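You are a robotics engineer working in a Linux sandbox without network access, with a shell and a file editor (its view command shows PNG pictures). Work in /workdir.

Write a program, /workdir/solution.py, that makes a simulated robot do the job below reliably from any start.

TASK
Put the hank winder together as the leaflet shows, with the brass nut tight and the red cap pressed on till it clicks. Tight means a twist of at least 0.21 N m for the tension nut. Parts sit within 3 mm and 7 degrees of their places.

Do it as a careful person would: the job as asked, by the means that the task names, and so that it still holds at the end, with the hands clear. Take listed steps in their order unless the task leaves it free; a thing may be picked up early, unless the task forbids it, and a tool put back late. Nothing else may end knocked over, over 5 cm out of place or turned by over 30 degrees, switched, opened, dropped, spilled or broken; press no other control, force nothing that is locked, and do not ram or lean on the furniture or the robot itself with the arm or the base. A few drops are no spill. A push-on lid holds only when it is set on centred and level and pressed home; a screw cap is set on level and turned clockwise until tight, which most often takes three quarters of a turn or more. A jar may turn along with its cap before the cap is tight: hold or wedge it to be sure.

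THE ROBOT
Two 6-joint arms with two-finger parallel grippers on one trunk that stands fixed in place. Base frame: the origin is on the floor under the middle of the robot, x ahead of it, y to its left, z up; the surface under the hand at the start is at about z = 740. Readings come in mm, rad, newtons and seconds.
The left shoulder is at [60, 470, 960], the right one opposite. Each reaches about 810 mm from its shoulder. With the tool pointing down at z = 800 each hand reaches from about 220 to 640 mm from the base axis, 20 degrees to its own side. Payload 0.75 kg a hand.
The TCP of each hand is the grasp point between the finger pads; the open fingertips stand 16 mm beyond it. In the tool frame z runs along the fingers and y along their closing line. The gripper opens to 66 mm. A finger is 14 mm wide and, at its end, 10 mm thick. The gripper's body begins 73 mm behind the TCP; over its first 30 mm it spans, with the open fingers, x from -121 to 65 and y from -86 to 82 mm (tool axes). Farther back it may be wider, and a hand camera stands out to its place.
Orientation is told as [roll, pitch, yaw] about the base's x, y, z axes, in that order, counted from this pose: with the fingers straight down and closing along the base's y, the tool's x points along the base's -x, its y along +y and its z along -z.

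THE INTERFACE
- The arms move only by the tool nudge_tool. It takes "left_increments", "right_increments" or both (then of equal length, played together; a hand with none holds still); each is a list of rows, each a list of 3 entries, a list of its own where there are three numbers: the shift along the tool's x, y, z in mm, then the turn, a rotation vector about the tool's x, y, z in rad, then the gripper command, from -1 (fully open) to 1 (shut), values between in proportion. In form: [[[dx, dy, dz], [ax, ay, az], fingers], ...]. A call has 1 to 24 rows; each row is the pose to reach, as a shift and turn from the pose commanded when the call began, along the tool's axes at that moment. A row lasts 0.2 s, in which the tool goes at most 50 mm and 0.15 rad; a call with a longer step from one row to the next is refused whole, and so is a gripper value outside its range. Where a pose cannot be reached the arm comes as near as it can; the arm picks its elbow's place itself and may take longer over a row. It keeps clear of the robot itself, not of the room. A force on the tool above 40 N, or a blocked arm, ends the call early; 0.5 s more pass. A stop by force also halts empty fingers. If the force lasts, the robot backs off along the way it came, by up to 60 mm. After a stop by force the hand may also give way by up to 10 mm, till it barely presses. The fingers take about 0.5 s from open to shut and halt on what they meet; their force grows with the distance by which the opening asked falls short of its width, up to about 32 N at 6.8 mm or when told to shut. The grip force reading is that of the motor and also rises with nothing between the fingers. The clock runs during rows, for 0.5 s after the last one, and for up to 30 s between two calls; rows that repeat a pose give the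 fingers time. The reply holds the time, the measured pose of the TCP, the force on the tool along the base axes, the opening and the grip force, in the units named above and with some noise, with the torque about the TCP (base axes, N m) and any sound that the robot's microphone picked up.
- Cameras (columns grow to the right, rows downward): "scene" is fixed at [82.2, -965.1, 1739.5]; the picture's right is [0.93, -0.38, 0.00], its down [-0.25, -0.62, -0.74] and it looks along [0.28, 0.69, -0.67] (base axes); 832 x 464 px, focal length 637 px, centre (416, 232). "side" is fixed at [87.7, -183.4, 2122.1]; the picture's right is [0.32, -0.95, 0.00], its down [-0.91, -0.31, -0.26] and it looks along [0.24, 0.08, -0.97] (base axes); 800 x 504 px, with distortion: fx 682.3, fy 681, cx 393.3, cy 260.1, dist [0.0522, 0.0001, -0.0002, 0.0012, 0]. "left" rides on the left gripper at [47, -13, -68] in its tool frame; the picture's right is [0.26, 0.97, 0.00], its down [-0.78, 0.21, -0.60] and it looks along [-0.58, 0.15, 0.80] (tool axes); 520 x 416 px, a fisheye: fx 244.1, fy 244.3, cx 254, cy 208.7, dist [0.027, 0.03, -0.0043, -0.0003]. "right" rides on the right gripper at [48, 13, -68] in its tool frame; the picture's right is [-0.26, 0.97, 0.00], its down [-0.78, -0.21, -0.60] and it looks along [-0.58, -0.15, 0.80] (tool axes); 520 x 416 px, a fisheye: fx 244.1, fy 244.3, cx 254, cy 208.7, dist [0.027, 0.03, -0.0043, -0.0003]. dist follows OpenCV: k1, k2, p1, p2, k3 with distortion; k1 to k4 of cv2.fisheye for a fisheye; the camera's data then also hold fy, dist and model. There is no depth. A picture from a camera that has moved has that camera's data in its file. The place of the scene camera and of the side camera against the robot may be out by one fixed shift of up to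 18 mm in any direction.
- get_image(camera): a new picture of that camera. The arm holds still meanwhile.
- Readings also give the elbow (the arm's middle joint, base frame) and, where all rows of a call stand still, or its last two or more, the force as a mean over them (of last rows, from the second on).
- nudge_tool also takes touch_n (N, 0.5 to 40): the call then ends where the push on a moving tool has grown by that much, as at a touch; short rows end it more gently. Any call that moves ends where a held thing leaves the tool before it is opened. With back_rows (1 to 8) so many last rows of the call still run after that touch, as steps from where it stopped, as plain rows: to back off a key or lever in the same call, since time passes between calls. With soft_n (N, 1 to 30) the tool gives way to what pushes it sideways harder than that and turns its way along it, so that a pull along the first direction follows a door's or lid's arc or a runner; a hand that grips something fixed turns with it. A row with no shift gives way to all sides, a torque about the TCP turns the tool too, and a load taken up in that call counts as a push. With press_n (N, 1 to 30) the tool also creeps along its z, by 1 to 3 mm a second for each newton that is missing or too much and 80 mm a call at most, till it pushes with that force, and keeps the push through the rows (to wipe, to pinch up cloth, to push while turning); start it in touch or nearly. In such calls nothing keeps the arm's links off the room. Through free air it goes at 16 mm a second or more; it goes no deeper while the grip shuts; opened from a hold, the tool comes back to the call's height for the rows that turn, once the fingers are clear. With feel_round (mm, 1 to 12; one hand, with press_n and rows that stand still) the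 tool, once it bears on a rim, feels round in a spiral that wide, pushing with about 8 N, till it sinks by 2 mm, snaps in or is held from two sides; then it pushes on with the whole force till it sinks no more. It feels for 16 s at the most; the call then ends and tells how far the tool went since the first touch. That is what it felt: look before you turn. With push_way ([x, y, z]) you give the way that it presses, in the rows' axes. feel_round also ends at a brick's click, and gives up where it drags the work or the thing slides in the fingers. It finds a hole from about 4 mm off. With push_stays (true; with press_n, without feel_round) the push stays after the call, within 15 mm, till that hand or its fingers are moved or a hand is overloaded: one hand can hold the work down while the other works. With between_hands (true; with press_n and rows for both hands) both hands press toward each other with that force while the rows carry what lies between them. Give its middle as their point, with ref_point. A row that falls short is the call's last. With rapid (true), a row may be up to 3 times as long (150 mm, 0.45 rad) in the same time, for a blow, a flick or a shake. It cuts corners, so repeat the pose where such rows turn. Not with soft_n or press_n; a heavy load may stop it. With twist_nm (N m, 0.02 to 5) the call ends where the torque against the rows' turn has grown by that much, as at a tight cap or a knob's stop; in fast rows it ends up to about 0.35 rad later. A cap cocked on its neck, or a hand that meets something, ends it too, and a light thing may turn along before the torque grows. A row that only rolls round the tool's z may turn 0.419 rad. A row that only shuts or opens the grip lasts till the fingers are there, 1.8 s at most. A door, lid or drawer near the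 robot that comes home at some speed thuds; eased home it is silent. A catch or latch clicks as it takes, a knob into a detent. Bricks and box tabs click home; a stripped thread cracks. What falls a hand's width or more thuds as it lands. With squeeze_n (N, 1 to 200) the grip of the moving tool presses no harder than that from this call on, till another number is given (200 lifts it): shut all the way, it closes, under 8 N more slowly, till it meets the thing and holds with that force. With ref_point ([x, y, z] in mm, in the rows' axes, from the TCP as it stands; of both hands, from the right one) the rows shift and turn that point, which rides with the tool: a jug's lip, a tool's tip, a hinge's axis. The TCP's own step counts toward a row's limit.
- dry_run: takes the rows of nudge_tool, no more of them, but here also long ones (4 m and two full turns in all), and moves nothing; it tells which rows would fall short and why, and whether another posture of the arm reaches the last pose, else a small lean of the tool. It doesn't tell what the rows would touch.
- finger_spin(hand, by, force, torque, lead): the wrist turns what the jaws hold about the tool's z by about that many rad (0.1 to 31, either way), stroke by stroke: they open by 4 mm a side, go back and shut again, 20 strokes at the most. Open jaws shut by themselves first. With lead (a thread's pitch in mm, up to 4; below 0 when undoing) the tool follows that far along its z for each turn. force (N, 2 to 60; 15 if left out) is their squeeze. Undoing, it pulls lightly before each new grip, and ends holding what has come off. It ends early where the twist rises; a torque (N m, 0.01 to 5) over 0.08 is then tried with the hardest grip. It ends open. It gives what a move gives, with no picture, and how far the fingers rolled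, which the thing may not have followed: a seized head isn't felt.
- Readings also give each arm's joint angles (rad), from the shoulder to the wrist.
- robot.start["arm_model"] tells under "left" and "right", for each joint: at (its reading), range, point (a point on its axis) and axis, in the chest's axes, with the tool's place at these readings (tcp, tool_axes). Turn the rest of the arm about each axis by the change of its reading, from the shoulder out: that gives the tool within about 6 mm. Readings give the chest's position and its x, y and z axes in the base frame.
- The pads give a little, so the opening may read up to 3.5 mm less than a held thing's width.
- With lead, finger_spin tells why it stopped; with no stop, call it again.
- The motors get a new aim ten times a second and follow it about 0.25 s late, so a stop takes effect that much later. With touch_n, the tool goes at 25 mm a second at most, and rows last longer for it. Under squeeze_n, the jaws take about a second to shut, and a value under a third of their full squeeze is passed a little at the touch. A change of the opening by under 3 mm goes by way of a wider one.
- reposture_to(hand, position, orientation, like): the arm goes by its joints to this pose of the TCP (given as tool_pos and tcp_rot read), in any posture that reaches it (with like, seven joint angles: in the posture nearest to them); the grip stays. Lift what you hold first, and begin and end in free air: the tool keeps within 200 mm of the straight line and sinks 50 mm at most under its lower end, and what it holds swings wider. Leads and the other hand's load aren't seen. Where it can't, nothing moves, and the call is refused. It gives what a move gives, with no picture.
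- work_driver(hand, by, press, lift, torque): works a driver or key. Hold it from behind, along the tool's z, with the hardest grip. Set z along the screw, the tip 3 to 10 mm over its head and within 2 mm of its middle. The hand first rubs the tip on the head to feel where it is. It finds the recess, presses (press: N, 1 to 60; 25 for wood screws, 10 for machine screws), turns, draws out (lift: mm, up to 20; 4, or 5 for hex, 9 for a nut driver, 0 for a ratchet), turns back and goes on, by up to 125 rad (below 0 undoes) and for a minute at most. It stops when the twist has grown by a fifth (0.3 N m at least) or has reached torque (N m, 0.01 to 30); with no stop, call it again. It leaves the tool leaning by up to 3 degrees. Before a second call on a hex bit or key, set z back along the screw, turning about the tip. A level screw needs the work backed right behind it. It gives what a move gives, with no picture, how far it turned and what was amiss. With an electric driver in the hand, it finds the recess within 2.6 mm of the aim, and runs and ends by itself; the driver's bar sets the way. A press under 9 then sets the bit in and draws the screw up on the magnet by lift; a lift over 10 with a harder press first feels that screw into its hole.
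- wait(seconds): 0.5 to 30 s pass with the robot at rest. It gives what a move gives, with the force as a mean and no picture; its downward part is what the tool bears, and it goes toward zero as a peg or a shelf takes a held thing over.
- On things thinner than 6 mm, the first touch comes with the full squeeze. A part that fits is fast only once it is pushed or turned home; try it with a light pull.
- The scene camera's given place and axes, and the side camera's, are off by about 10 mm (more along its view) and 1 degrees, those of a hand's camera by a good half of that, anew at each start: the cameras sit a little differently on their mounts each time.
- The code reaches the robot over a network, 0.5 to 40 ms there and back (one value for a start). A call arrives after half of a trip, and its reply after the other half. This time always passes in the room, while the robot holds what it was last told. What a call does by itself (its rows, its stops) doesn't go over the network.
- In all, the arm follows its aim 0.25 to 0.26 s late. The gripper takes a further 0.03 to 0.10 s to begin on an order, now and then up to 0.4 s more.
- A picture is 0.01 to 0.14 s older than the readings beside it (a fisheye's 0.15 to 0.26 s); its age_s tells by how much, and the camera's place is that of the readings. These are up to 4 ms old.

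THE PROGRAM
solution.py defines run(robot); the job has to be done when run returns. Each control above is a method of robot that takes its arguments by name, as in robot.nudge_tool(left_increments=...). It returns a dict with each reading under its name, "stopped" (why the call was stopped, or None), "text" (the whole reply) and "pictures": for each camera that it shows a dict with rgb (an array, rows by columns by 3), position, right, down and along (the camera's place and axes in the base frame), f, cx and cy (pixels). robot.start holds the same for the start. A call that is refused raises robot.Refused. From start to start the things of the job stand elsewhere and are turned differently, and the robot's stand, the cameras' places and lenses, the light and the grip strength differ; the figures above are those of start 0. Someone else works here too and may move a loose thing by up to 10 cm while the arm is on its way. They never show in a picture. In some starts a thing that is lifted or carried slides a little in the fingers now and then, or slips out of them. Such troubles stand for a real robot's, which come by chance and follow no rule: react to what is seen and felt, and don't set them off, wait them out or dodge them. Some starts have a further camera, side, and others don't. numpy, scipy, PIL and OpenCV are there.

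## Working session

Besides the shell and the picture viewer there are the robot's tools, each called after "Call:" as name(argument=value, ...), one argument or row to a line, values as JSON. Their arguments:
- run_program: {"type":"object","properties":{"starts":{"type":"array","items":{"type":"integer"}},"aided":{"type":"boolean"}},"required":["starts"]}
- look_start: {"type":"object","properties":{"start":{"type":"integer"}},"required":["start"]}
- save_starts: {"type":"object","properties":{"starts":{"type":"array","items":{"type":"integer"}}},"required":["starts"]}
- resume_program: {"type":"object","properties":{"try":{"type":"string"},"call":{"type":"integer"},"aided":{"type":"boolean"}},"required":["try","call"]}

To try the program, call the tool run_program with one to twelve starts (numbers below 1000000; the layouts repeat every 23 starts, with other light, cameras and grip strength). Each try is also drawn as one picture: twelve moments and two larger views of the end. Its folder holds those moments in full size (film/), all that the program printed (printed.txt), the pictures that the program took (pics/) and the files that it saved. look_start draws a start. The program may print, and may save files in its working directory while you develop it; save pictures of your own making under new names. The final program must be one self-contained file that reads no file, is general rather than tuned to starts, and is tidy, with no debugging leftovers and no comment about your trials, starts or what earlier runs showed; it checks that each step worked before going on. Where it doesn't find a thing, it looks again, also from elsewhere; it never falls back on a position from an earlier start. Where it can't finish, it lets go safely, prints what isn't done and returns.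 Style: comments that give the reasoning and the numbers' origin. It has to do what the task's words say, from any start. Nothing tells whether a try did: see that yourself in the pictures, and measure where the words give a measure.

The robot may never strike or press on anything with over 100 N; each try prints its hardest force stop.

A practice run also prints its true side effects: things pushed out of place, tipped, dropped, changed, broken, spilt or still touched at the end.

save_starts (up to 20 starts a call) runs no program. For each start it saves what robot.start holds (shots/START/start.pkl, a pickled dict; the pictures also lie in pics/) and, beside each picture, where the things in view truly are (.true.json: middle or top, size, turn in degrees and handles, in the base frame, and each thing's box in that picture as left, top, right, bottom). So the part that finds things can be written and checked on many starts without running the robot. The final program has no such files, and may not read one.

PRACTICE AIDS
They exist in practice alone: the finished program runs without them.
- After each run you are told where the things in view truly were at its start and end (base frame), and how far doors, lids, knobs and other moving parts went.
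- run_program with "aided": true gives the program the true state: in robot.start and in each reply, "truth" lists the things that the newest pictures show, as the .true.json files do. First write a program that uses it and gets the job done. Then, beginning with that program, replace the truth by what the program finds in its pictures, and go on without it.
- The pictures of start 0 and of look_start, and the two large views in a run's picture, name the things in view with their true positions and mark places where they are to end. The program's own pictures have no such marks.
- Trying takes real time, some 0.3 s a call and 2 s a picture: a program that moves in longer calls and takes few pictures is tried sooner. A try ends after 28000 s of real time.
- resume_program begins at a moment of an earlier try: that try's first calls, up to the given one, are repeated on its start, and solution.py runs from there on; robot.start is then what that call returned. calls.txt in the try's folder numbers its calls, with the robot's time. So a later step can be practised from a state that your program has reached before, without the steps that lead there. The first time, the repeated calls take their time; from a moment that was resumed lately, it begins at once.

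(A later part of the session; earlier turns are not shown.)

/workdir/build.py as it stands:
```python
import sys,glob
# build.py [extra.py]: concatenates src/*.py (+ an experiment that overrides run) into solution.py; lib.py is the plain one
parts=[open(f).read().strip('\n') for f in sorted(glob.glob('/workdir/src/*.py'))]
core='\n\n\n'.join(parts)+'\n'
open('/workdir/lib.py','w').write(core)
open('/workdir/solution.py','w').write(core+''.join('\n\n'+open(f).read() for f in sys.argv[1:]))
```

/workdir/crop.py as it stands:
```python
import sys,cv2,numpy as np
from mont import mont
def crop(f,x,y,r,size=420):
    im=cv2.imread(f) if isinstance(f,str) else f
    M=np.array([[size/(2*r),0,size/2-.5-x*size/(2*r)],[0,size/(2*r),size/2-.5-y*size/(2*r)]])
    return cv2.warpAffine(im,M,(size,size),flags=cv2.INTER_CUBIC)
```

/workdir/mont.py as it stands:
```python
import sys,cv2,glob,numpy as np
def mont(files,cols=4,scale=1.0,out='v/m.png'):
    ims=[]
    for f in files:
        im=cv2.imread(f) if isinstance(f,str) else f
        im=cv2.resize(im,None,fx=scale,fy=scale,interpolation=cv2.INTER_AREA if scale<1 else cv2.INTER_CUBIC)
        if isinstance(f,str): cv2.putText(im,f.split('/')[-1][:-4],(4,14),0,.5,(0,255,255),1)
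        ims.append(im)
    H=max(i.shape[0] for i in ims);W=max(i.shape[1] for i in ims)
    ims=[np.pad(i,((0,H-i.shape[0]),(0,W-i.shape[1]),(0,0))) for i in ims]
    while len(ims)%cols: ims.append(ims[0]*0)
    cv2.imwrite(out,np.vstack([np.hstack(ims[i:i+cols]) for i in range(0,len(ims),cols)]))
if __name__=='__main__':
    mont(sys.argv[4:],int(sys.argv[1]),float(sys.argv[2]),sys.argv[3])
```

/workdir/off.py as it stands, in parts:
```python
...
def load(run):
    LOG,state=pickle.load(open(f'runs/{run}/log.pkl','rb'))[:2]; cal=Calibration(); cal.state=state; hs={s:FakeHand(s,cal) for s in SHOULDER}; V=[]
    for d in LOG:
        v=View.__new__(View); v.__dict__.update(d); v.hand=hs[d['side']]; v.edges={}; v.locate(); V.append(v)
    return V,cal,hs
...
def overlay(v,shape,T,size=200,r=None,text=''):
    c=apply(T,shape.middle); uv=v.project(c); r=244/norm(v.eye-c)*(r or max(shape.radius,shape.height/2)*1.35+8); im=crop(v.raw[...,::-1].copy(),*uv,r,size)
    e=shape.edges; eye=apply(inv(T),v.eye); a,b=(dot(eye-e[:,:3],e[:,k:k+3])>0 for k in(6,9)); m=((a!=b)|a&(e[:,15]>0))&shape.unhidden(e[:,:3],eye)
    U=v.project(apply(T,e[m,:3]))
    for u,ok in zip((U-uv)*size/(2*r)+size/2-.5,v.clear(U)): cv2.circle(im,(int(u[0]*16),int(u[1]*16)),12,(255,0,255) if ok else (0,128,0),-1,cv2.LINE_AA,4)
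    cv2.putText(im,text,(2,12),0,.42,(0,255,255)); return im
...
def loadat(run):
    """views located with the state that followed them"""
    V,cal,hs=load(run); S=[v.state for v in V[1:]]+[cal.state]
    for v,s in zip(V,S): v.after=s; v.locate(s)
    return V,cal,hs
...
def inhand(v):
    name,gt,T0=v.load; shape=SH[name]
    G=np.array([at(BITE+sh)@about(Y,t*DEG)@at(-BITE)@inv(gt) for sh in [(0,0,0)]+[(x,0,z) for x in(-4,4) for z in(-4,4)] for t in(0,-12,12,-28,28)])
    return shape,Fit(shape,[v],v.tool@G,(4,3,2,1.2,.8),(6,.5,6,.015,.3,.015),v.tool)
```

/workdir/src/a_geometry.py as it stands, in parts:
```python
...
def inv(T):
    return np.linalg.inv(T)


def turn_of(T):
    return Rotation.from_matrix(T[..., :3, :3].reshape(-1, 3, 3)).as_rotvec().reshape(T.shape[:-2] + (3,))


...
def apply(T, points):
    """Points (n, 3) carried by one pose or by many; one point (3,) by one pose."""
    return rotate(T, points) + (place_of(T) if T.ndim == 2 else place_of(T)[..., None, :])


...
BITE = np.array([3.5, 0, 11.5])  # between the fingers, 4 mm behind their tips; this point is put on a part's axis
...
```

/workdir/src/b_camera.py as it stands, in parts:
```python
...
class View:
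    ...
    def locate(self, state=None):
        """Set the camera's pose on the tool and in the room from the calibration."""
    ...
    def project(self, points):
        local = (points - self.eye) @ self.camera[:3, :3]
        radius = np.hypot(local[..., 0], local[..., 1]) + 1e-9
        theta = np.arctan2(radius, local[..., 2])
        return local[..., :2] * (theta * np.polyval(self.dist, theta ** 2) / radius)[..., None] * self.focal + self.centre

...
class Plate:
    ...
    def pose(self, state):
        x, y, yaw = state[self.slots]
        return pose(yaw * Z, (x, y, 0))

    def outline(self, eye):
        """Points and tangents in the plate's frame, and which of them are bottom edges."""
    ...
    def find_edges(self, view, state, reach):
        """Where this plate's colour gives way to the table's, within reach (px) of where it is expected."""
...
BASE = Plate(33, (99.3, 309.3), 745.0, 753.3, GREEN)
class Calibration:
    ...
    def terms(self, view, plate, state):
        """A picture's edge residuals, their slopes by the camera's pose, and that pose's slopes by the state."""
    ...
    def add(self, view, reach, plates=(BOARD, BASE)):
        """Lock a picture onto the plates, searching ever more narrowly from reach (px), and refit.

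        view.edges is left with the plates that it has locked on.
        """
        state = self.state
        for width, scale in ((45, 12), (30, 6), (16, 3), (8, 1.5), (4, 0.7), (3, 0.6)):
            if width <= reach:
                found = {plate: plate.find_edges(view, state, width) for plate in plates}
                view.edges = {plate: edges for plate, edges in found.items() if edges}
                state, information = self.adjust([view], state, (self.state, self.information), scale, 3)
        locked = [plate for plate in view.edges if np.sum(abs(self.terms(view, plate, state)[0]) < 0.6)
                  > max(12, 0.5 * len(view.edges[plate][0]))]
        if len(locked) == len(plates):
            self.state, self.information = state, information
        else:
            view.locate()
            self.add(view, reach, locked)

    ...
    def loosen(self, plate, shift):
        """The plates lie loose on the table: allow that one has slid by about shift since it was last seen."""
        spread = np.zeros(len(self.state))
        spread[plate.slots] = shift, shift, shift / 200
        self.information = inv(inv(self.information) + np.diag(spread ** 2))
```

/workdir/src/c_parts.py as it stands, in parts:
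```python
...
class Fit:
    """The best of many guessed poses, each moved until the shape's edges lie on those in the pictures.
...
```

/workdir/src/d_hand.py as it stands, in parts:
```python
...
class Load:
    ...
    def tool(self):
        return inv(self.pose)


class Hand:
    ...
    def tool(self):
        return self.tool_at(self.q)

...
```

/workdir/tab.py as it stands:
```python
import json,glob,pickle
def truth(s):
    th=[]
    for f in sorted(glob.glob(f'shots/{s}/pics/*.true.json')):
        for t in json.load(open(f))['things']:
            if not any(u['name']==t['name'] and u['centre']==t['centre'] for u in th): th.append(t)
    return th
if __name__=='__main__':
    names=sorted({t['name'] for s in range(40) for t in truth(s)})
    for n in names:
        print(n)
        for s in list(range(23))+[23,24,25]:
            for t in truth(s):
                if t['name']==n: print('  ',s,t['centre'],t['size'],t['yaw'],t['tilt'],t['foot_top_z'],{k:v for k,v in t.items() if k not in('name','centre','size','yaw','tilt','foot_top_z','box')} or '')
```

```bash
cd /workdir; sed -i 's/if len(locked) == len(plates):/if len(locked) == len(view.edges):/' src/b_camera.py; python build.py; cat > t.py <<'E'
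from off import *
ims=[]
for run in ('010_start17','010_start10'):
  V,cal,hs=loadat(run)
  for n,v in enumerate(V):
    if v.load:
        sh,f=inhand(v); gt=v.load[1]; d=inv(v.tool)@f.pose@gt
        t=Fit(sh,[v],(v.tool@inv(gt))[None],(4,3,2,1.2,.8),(3,.5,3,.003,.003,.003),v.tool); e=inv(v.tool)@t.pose@gt
        c=Calibration(); c.state=v.after.copy(); c.information=c.prior[1]*1e4; c.loosen(BASE,1); v.hand.calibration=c; c.add(v,16)
        print(n,sh.name[:6],v.side[0],'q %.2f s %.0f'%(f.quality,f.score),(apply(d,BITE)-BITE).round(1),np.degrees(turn_of(d)).round(1),'| s %.0f'%t.score,(apply(e,BITE)-BITE).round(1),{'Bb'[p is BASE]:len(e[0]) for p,e in v.edges.items()},(c.state-v.after)[33:].round(1)[:2])
        v.locate(v.after); ims.append(overlay(v,sh,f.pose,250,r=min(sh.radius*1.3+8,40),text=str(n)))
mont(ims,7)
E
python t.py
```

```text
21 cork w r q 0.68 s 25 [-0.9  0.4  1.7] [ 0.1  0.7 -0. ] | s 26 [-0.9  0.4  1.8] {'B': 75, 'b': 42} [-0.2  0. ]
27 spool l q 0.64 s 35 [ 1.5 -0.4 -2.7] [-0.2 -0.2  0.1] | s 33 [-1.1  0.1 -0.3] {'B': 30, 'b': 52} [0.1 0.1]
30 cone l q 0.49 s 16 [-1.   0.3  4.6] [ 0.1  2.4 -0.1] | s 16 [-1.2  0.3  4.5] {'B': 30, 'b': 50} [-0.2  0.2]
31 cone l q 0.52 s 17 [-1.4  0.1  4.6] [ 0.1  1.9 -0. ] | s 17 [-1.5  0.1  4.3] {'B': 30, 'b': 54} [0.4 0.3]
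34 nut l q 0.71 s 24 [-1.5 -0.2 -0.6] [-0.   8.6 -0. ] | s 20 [-2.8 -0.1  1.3] {'B': 37, 'b': 33} [ 0.1 -0.1]
35 nut l q 0.69 s 24 [-1.3  0.1 -1. ] [0.2 9.2 0. ] | s 20 [-2.5  0.1  0.9] {'B': 39, 'b': 47} [0.  0.5]
38 nut r q 0.77 s 25 [ 2.2  0.6 -5.5] [ 0.2  8.3 -0. ] | s 16 [ 1.5  0.5 -3.2] {'B': 69, 'b': 51} [-0.   0.2]
39 nut r q 0.76 s 25 [ 2.2  0.5 -5.3] [ 0.1  8.1 -0. ] | s 14 [ 1.4  0.4 -3. ] {'B': 66, 'b': 44} [-0.2  0.1]
42 line g r q 0.66 s 14 [6.9 0.2 6.4] [ 0.2  6.  -0.4] | s 12 [ 1.1  0.2 -2.4] {} [0. 0.]
45 bush l q 0.63 s 15 [-1.2 -0.2 -0.2] [-0.2 -0.8  0. ] | s 14 [-1.  -0.2 -0.3] {'b': 30} [-0.4  0.5]
48 bush r q 0.45 s 11 [-1.1  0.4  2.9] [ 0.4 -1.9  0. ] | s 9 [-0.4  0.5  2.6] {'b': 70} [-0.9 -0.1]
51 windin l q 0.70 s 41 [-1.4 -0.4 -0.3] [-0.5  0.   0.5] | s 41 [-1.4 -0.4 -0.3] {'b': 57} [-0.7 -0.7]
54 windin r q 0.56 s 20 [-1.6  0.8 -0.2] [ 0.2 -1.1 -0.1] | s 16 [-1.6  0.8  0. ] {'b': 15} [-0.7 -0. ]
60 red ca r q 0.64 s 15 [-3.   0.5  1. ] [-0.3 -3.1  0.1] | s 13 [-2.9  0.5  0.9] {'b': 44} [-0.7  0. ]
63 peg l q 0.58 s 20 [-1.3 -0.1  2.1] [-0.4  0.4 -0. ] | s 18 [-1.  -0.1  1.7] {'B': 38} [0. 0.]
66 peg r q 0.66 s 21 [0.1 0.3 4.4] [-0.1 -0.3 -0. ] | s 21 [-0.   0.3  4.6] {'b': 60} [-0.5 -0.4]
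69 peg r q 0.46 s 11 [-4.   0.1  3.6] [-1.2  0.2  0.6] | s 8 [-3.4  0.9  1.1] {'b': 32} [-1.  -0.3]
20 cork w r q 0.61 s 21 [-2.5 -0.3  1.1] [ 0.  -0.1 -0. ] | s 21 [-2.4 -0.3  0.8] {'b': 72} [0.1 0. ]
23 spool l q 0.64 s 33 [-1.6 -0.4 -0.6] [-0.6 -3.1 -0.2] | s 31 [-1.  -0.5 -0.7] {'B': 63} [0. 0.]
24 spool l q 0.65 s 33 [-1.7 -0.6 -0.6] [-0.6 -3.1 -0.2] | s 32 [-1.1 -0.7 -0.7] {'B': 60} [0. 0.]
27 spool r q 0.78 s 47 [ 1.9  0.8 -0.1] [-0.6  2.7  0. ] | s 45 [0.3 0.4 1.2] {'B': 74, 'b': 76} [-0.2  0.1]
30 peg l q 0.65 s 22 [-0.3  0.3  2.8] [-1.1  0.5 -0. ] | s 18 [0.3 0.3 1.9] {'B': 44, 'b': 23} [0.  0.7]
33 cone r q 0.60 s 18 [-3.7 -0.1  2.8] [-0.  -2.1  0. ] | s 18 [-2.9 -0.   1.9] {'B': 89, 'b': 33} [-0.1 -0.1]
36 nut r q 0.79 s 27 [ 1.  -0.1 -3.6] [-0.1  0.5  0. ] | s 27 [ 0.8 -0.1 -3.4] {'B': 78, 'b': 79} [-0.2  0. ]
39 line g r q 0.67 s 15 [-1.5 -0.4 -1.6] [-0.  -0.  -0.1] | s 14 [-1.6 -0.4 -1.4] {} [0. 0.]
```

View /workdir/v/m.png

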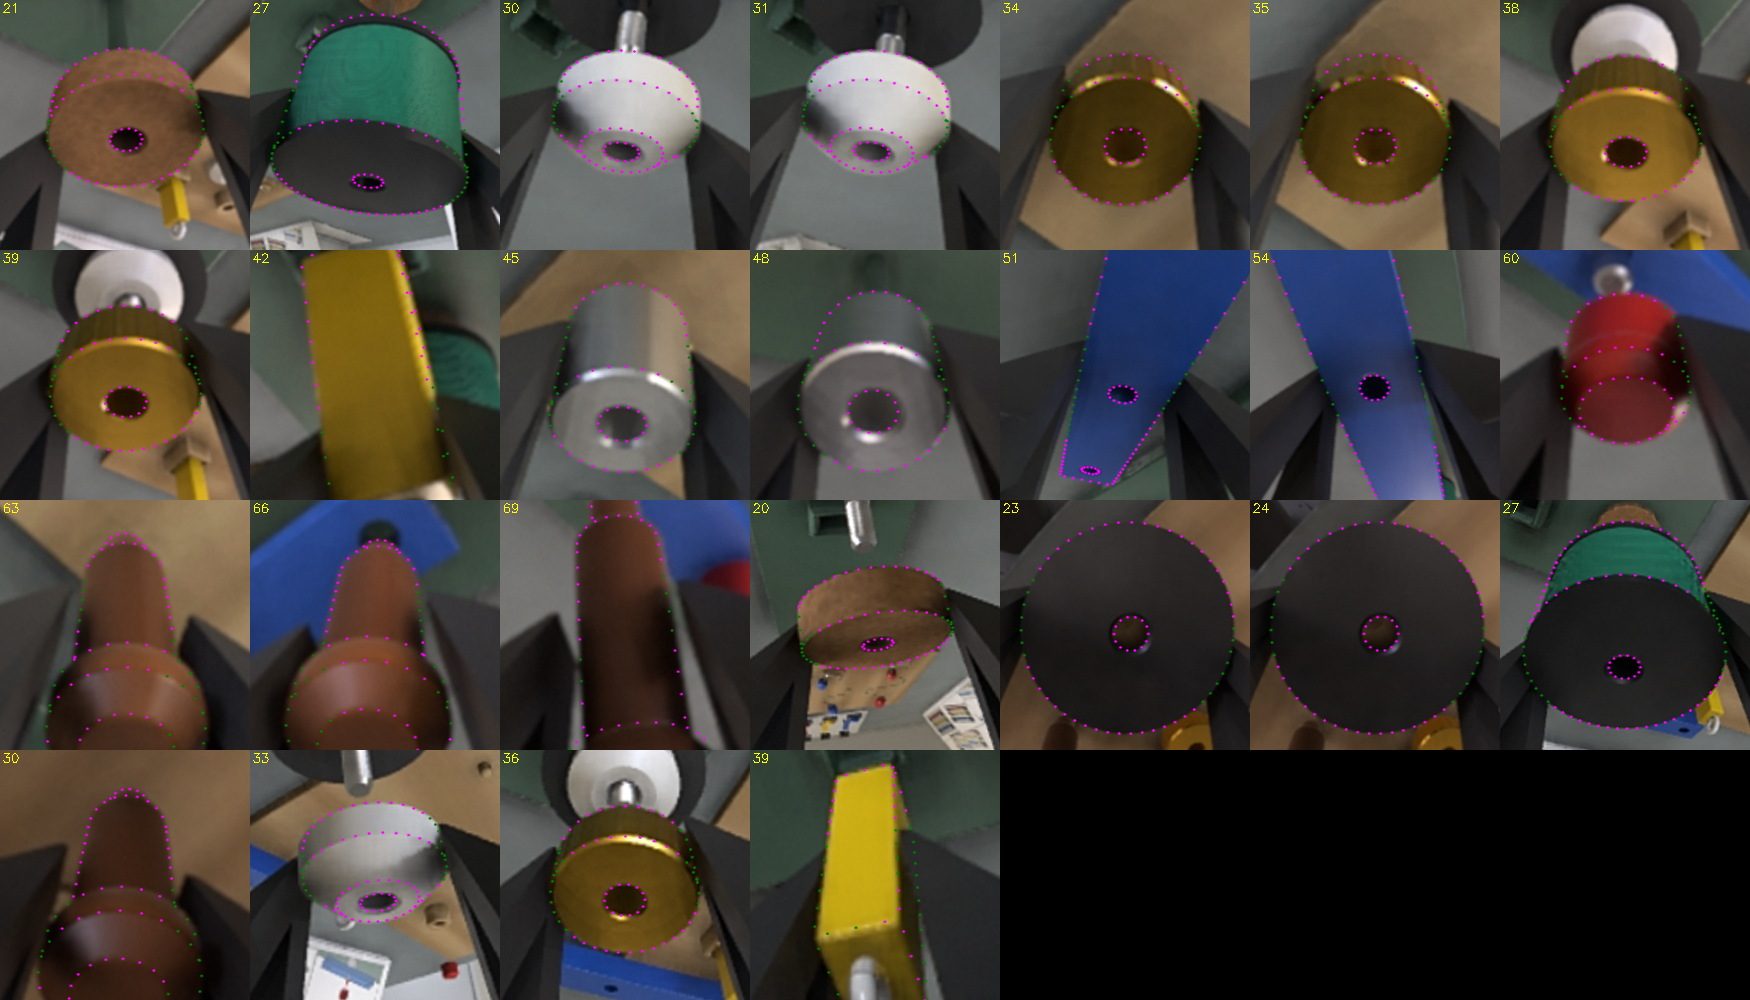

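```bash
cd /workdir; cat > t.py <<'E'
from off import *
ims=[]
for run,n in (('010_start17',42),('010_start10',39),('010_start17',54)):
    V,cal,hs=loadat(run); v=V[n]; im=np.ascontiguousarray(v.raw[...,::-1]); T=BASE.pose(v.after)
    for u in v.project(apply(T,BASE.outline(apply(inv(T),v.eye))[0])): cv2.circle(im,tuple(int(a) for a in u),1,(255,0,255),-1)
    e=BASE.find_edges(v,v.after,8)
    if e:
        v.edges={BASE:e}; print(cal.terms(v,BASE,v.after)[0].round(1))
        for u in e[1]: cv2.circle(im,tuple(int(a) for a in u),1,(0,255,255),-1)
    ims.append(im)
mont(ims,3)
E
python t.py
```

```text
[ 3.9  4.3  4.3  4.5  4.3  4.1  4.4  3.9  4.3  4.1  4.3  4.2  4.1  3.8  4.5  3.5  3.8  4.   3.6  4.   3.9  3.9  3.9 -1.3 -1.6 -1.3 -1.2 -1.9 -1.7 -1.7 -1.8 -2.2 -1.6
 -1.6 -1.8 -1.8 -2.2 -2.  -2.4 -2.5 -2.4 -2.3  4.3]
[ 0.6  0.8  1.   1.4  1.4  1.4  1.7  2.   2.2  2.3  2.2  3.1  3.2  3.4  3.6  3.9  4.5  4.2  4.7  4.8  5.   9.5  9.5 -9.5 -9.5 -9.5 -9.3 -8.7 -8.5 -8.1 -9.  -9.5 -6.9
 -8.9 -8.6 -8.5 -8.  -7.4 -6.4 -6.8 -5.8 -5.1 -4.7 -4.8 -3.8 -3.9 -3.2 -3.3 -2.2 -2.5 -2.1 -2.2 -1.2 -0.8 -1.1 -0.5  0.1 -0.1  3.6  4.3  4.3  4.8 -2.2 -2.  -1.7 -1.7
 -1.3 -1.6 -1.3 -0.9 -1.1 -0.7 -0.6 -0.5 -0.4  0.   0.   0.1]
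[-1.3 -1.5 -1.1 -1.3 -1.4 -1.3 -1.1 -0.8 -0.7 -1.5 -1.7 -1.2 -1.1 -1.2 -1.1]
```

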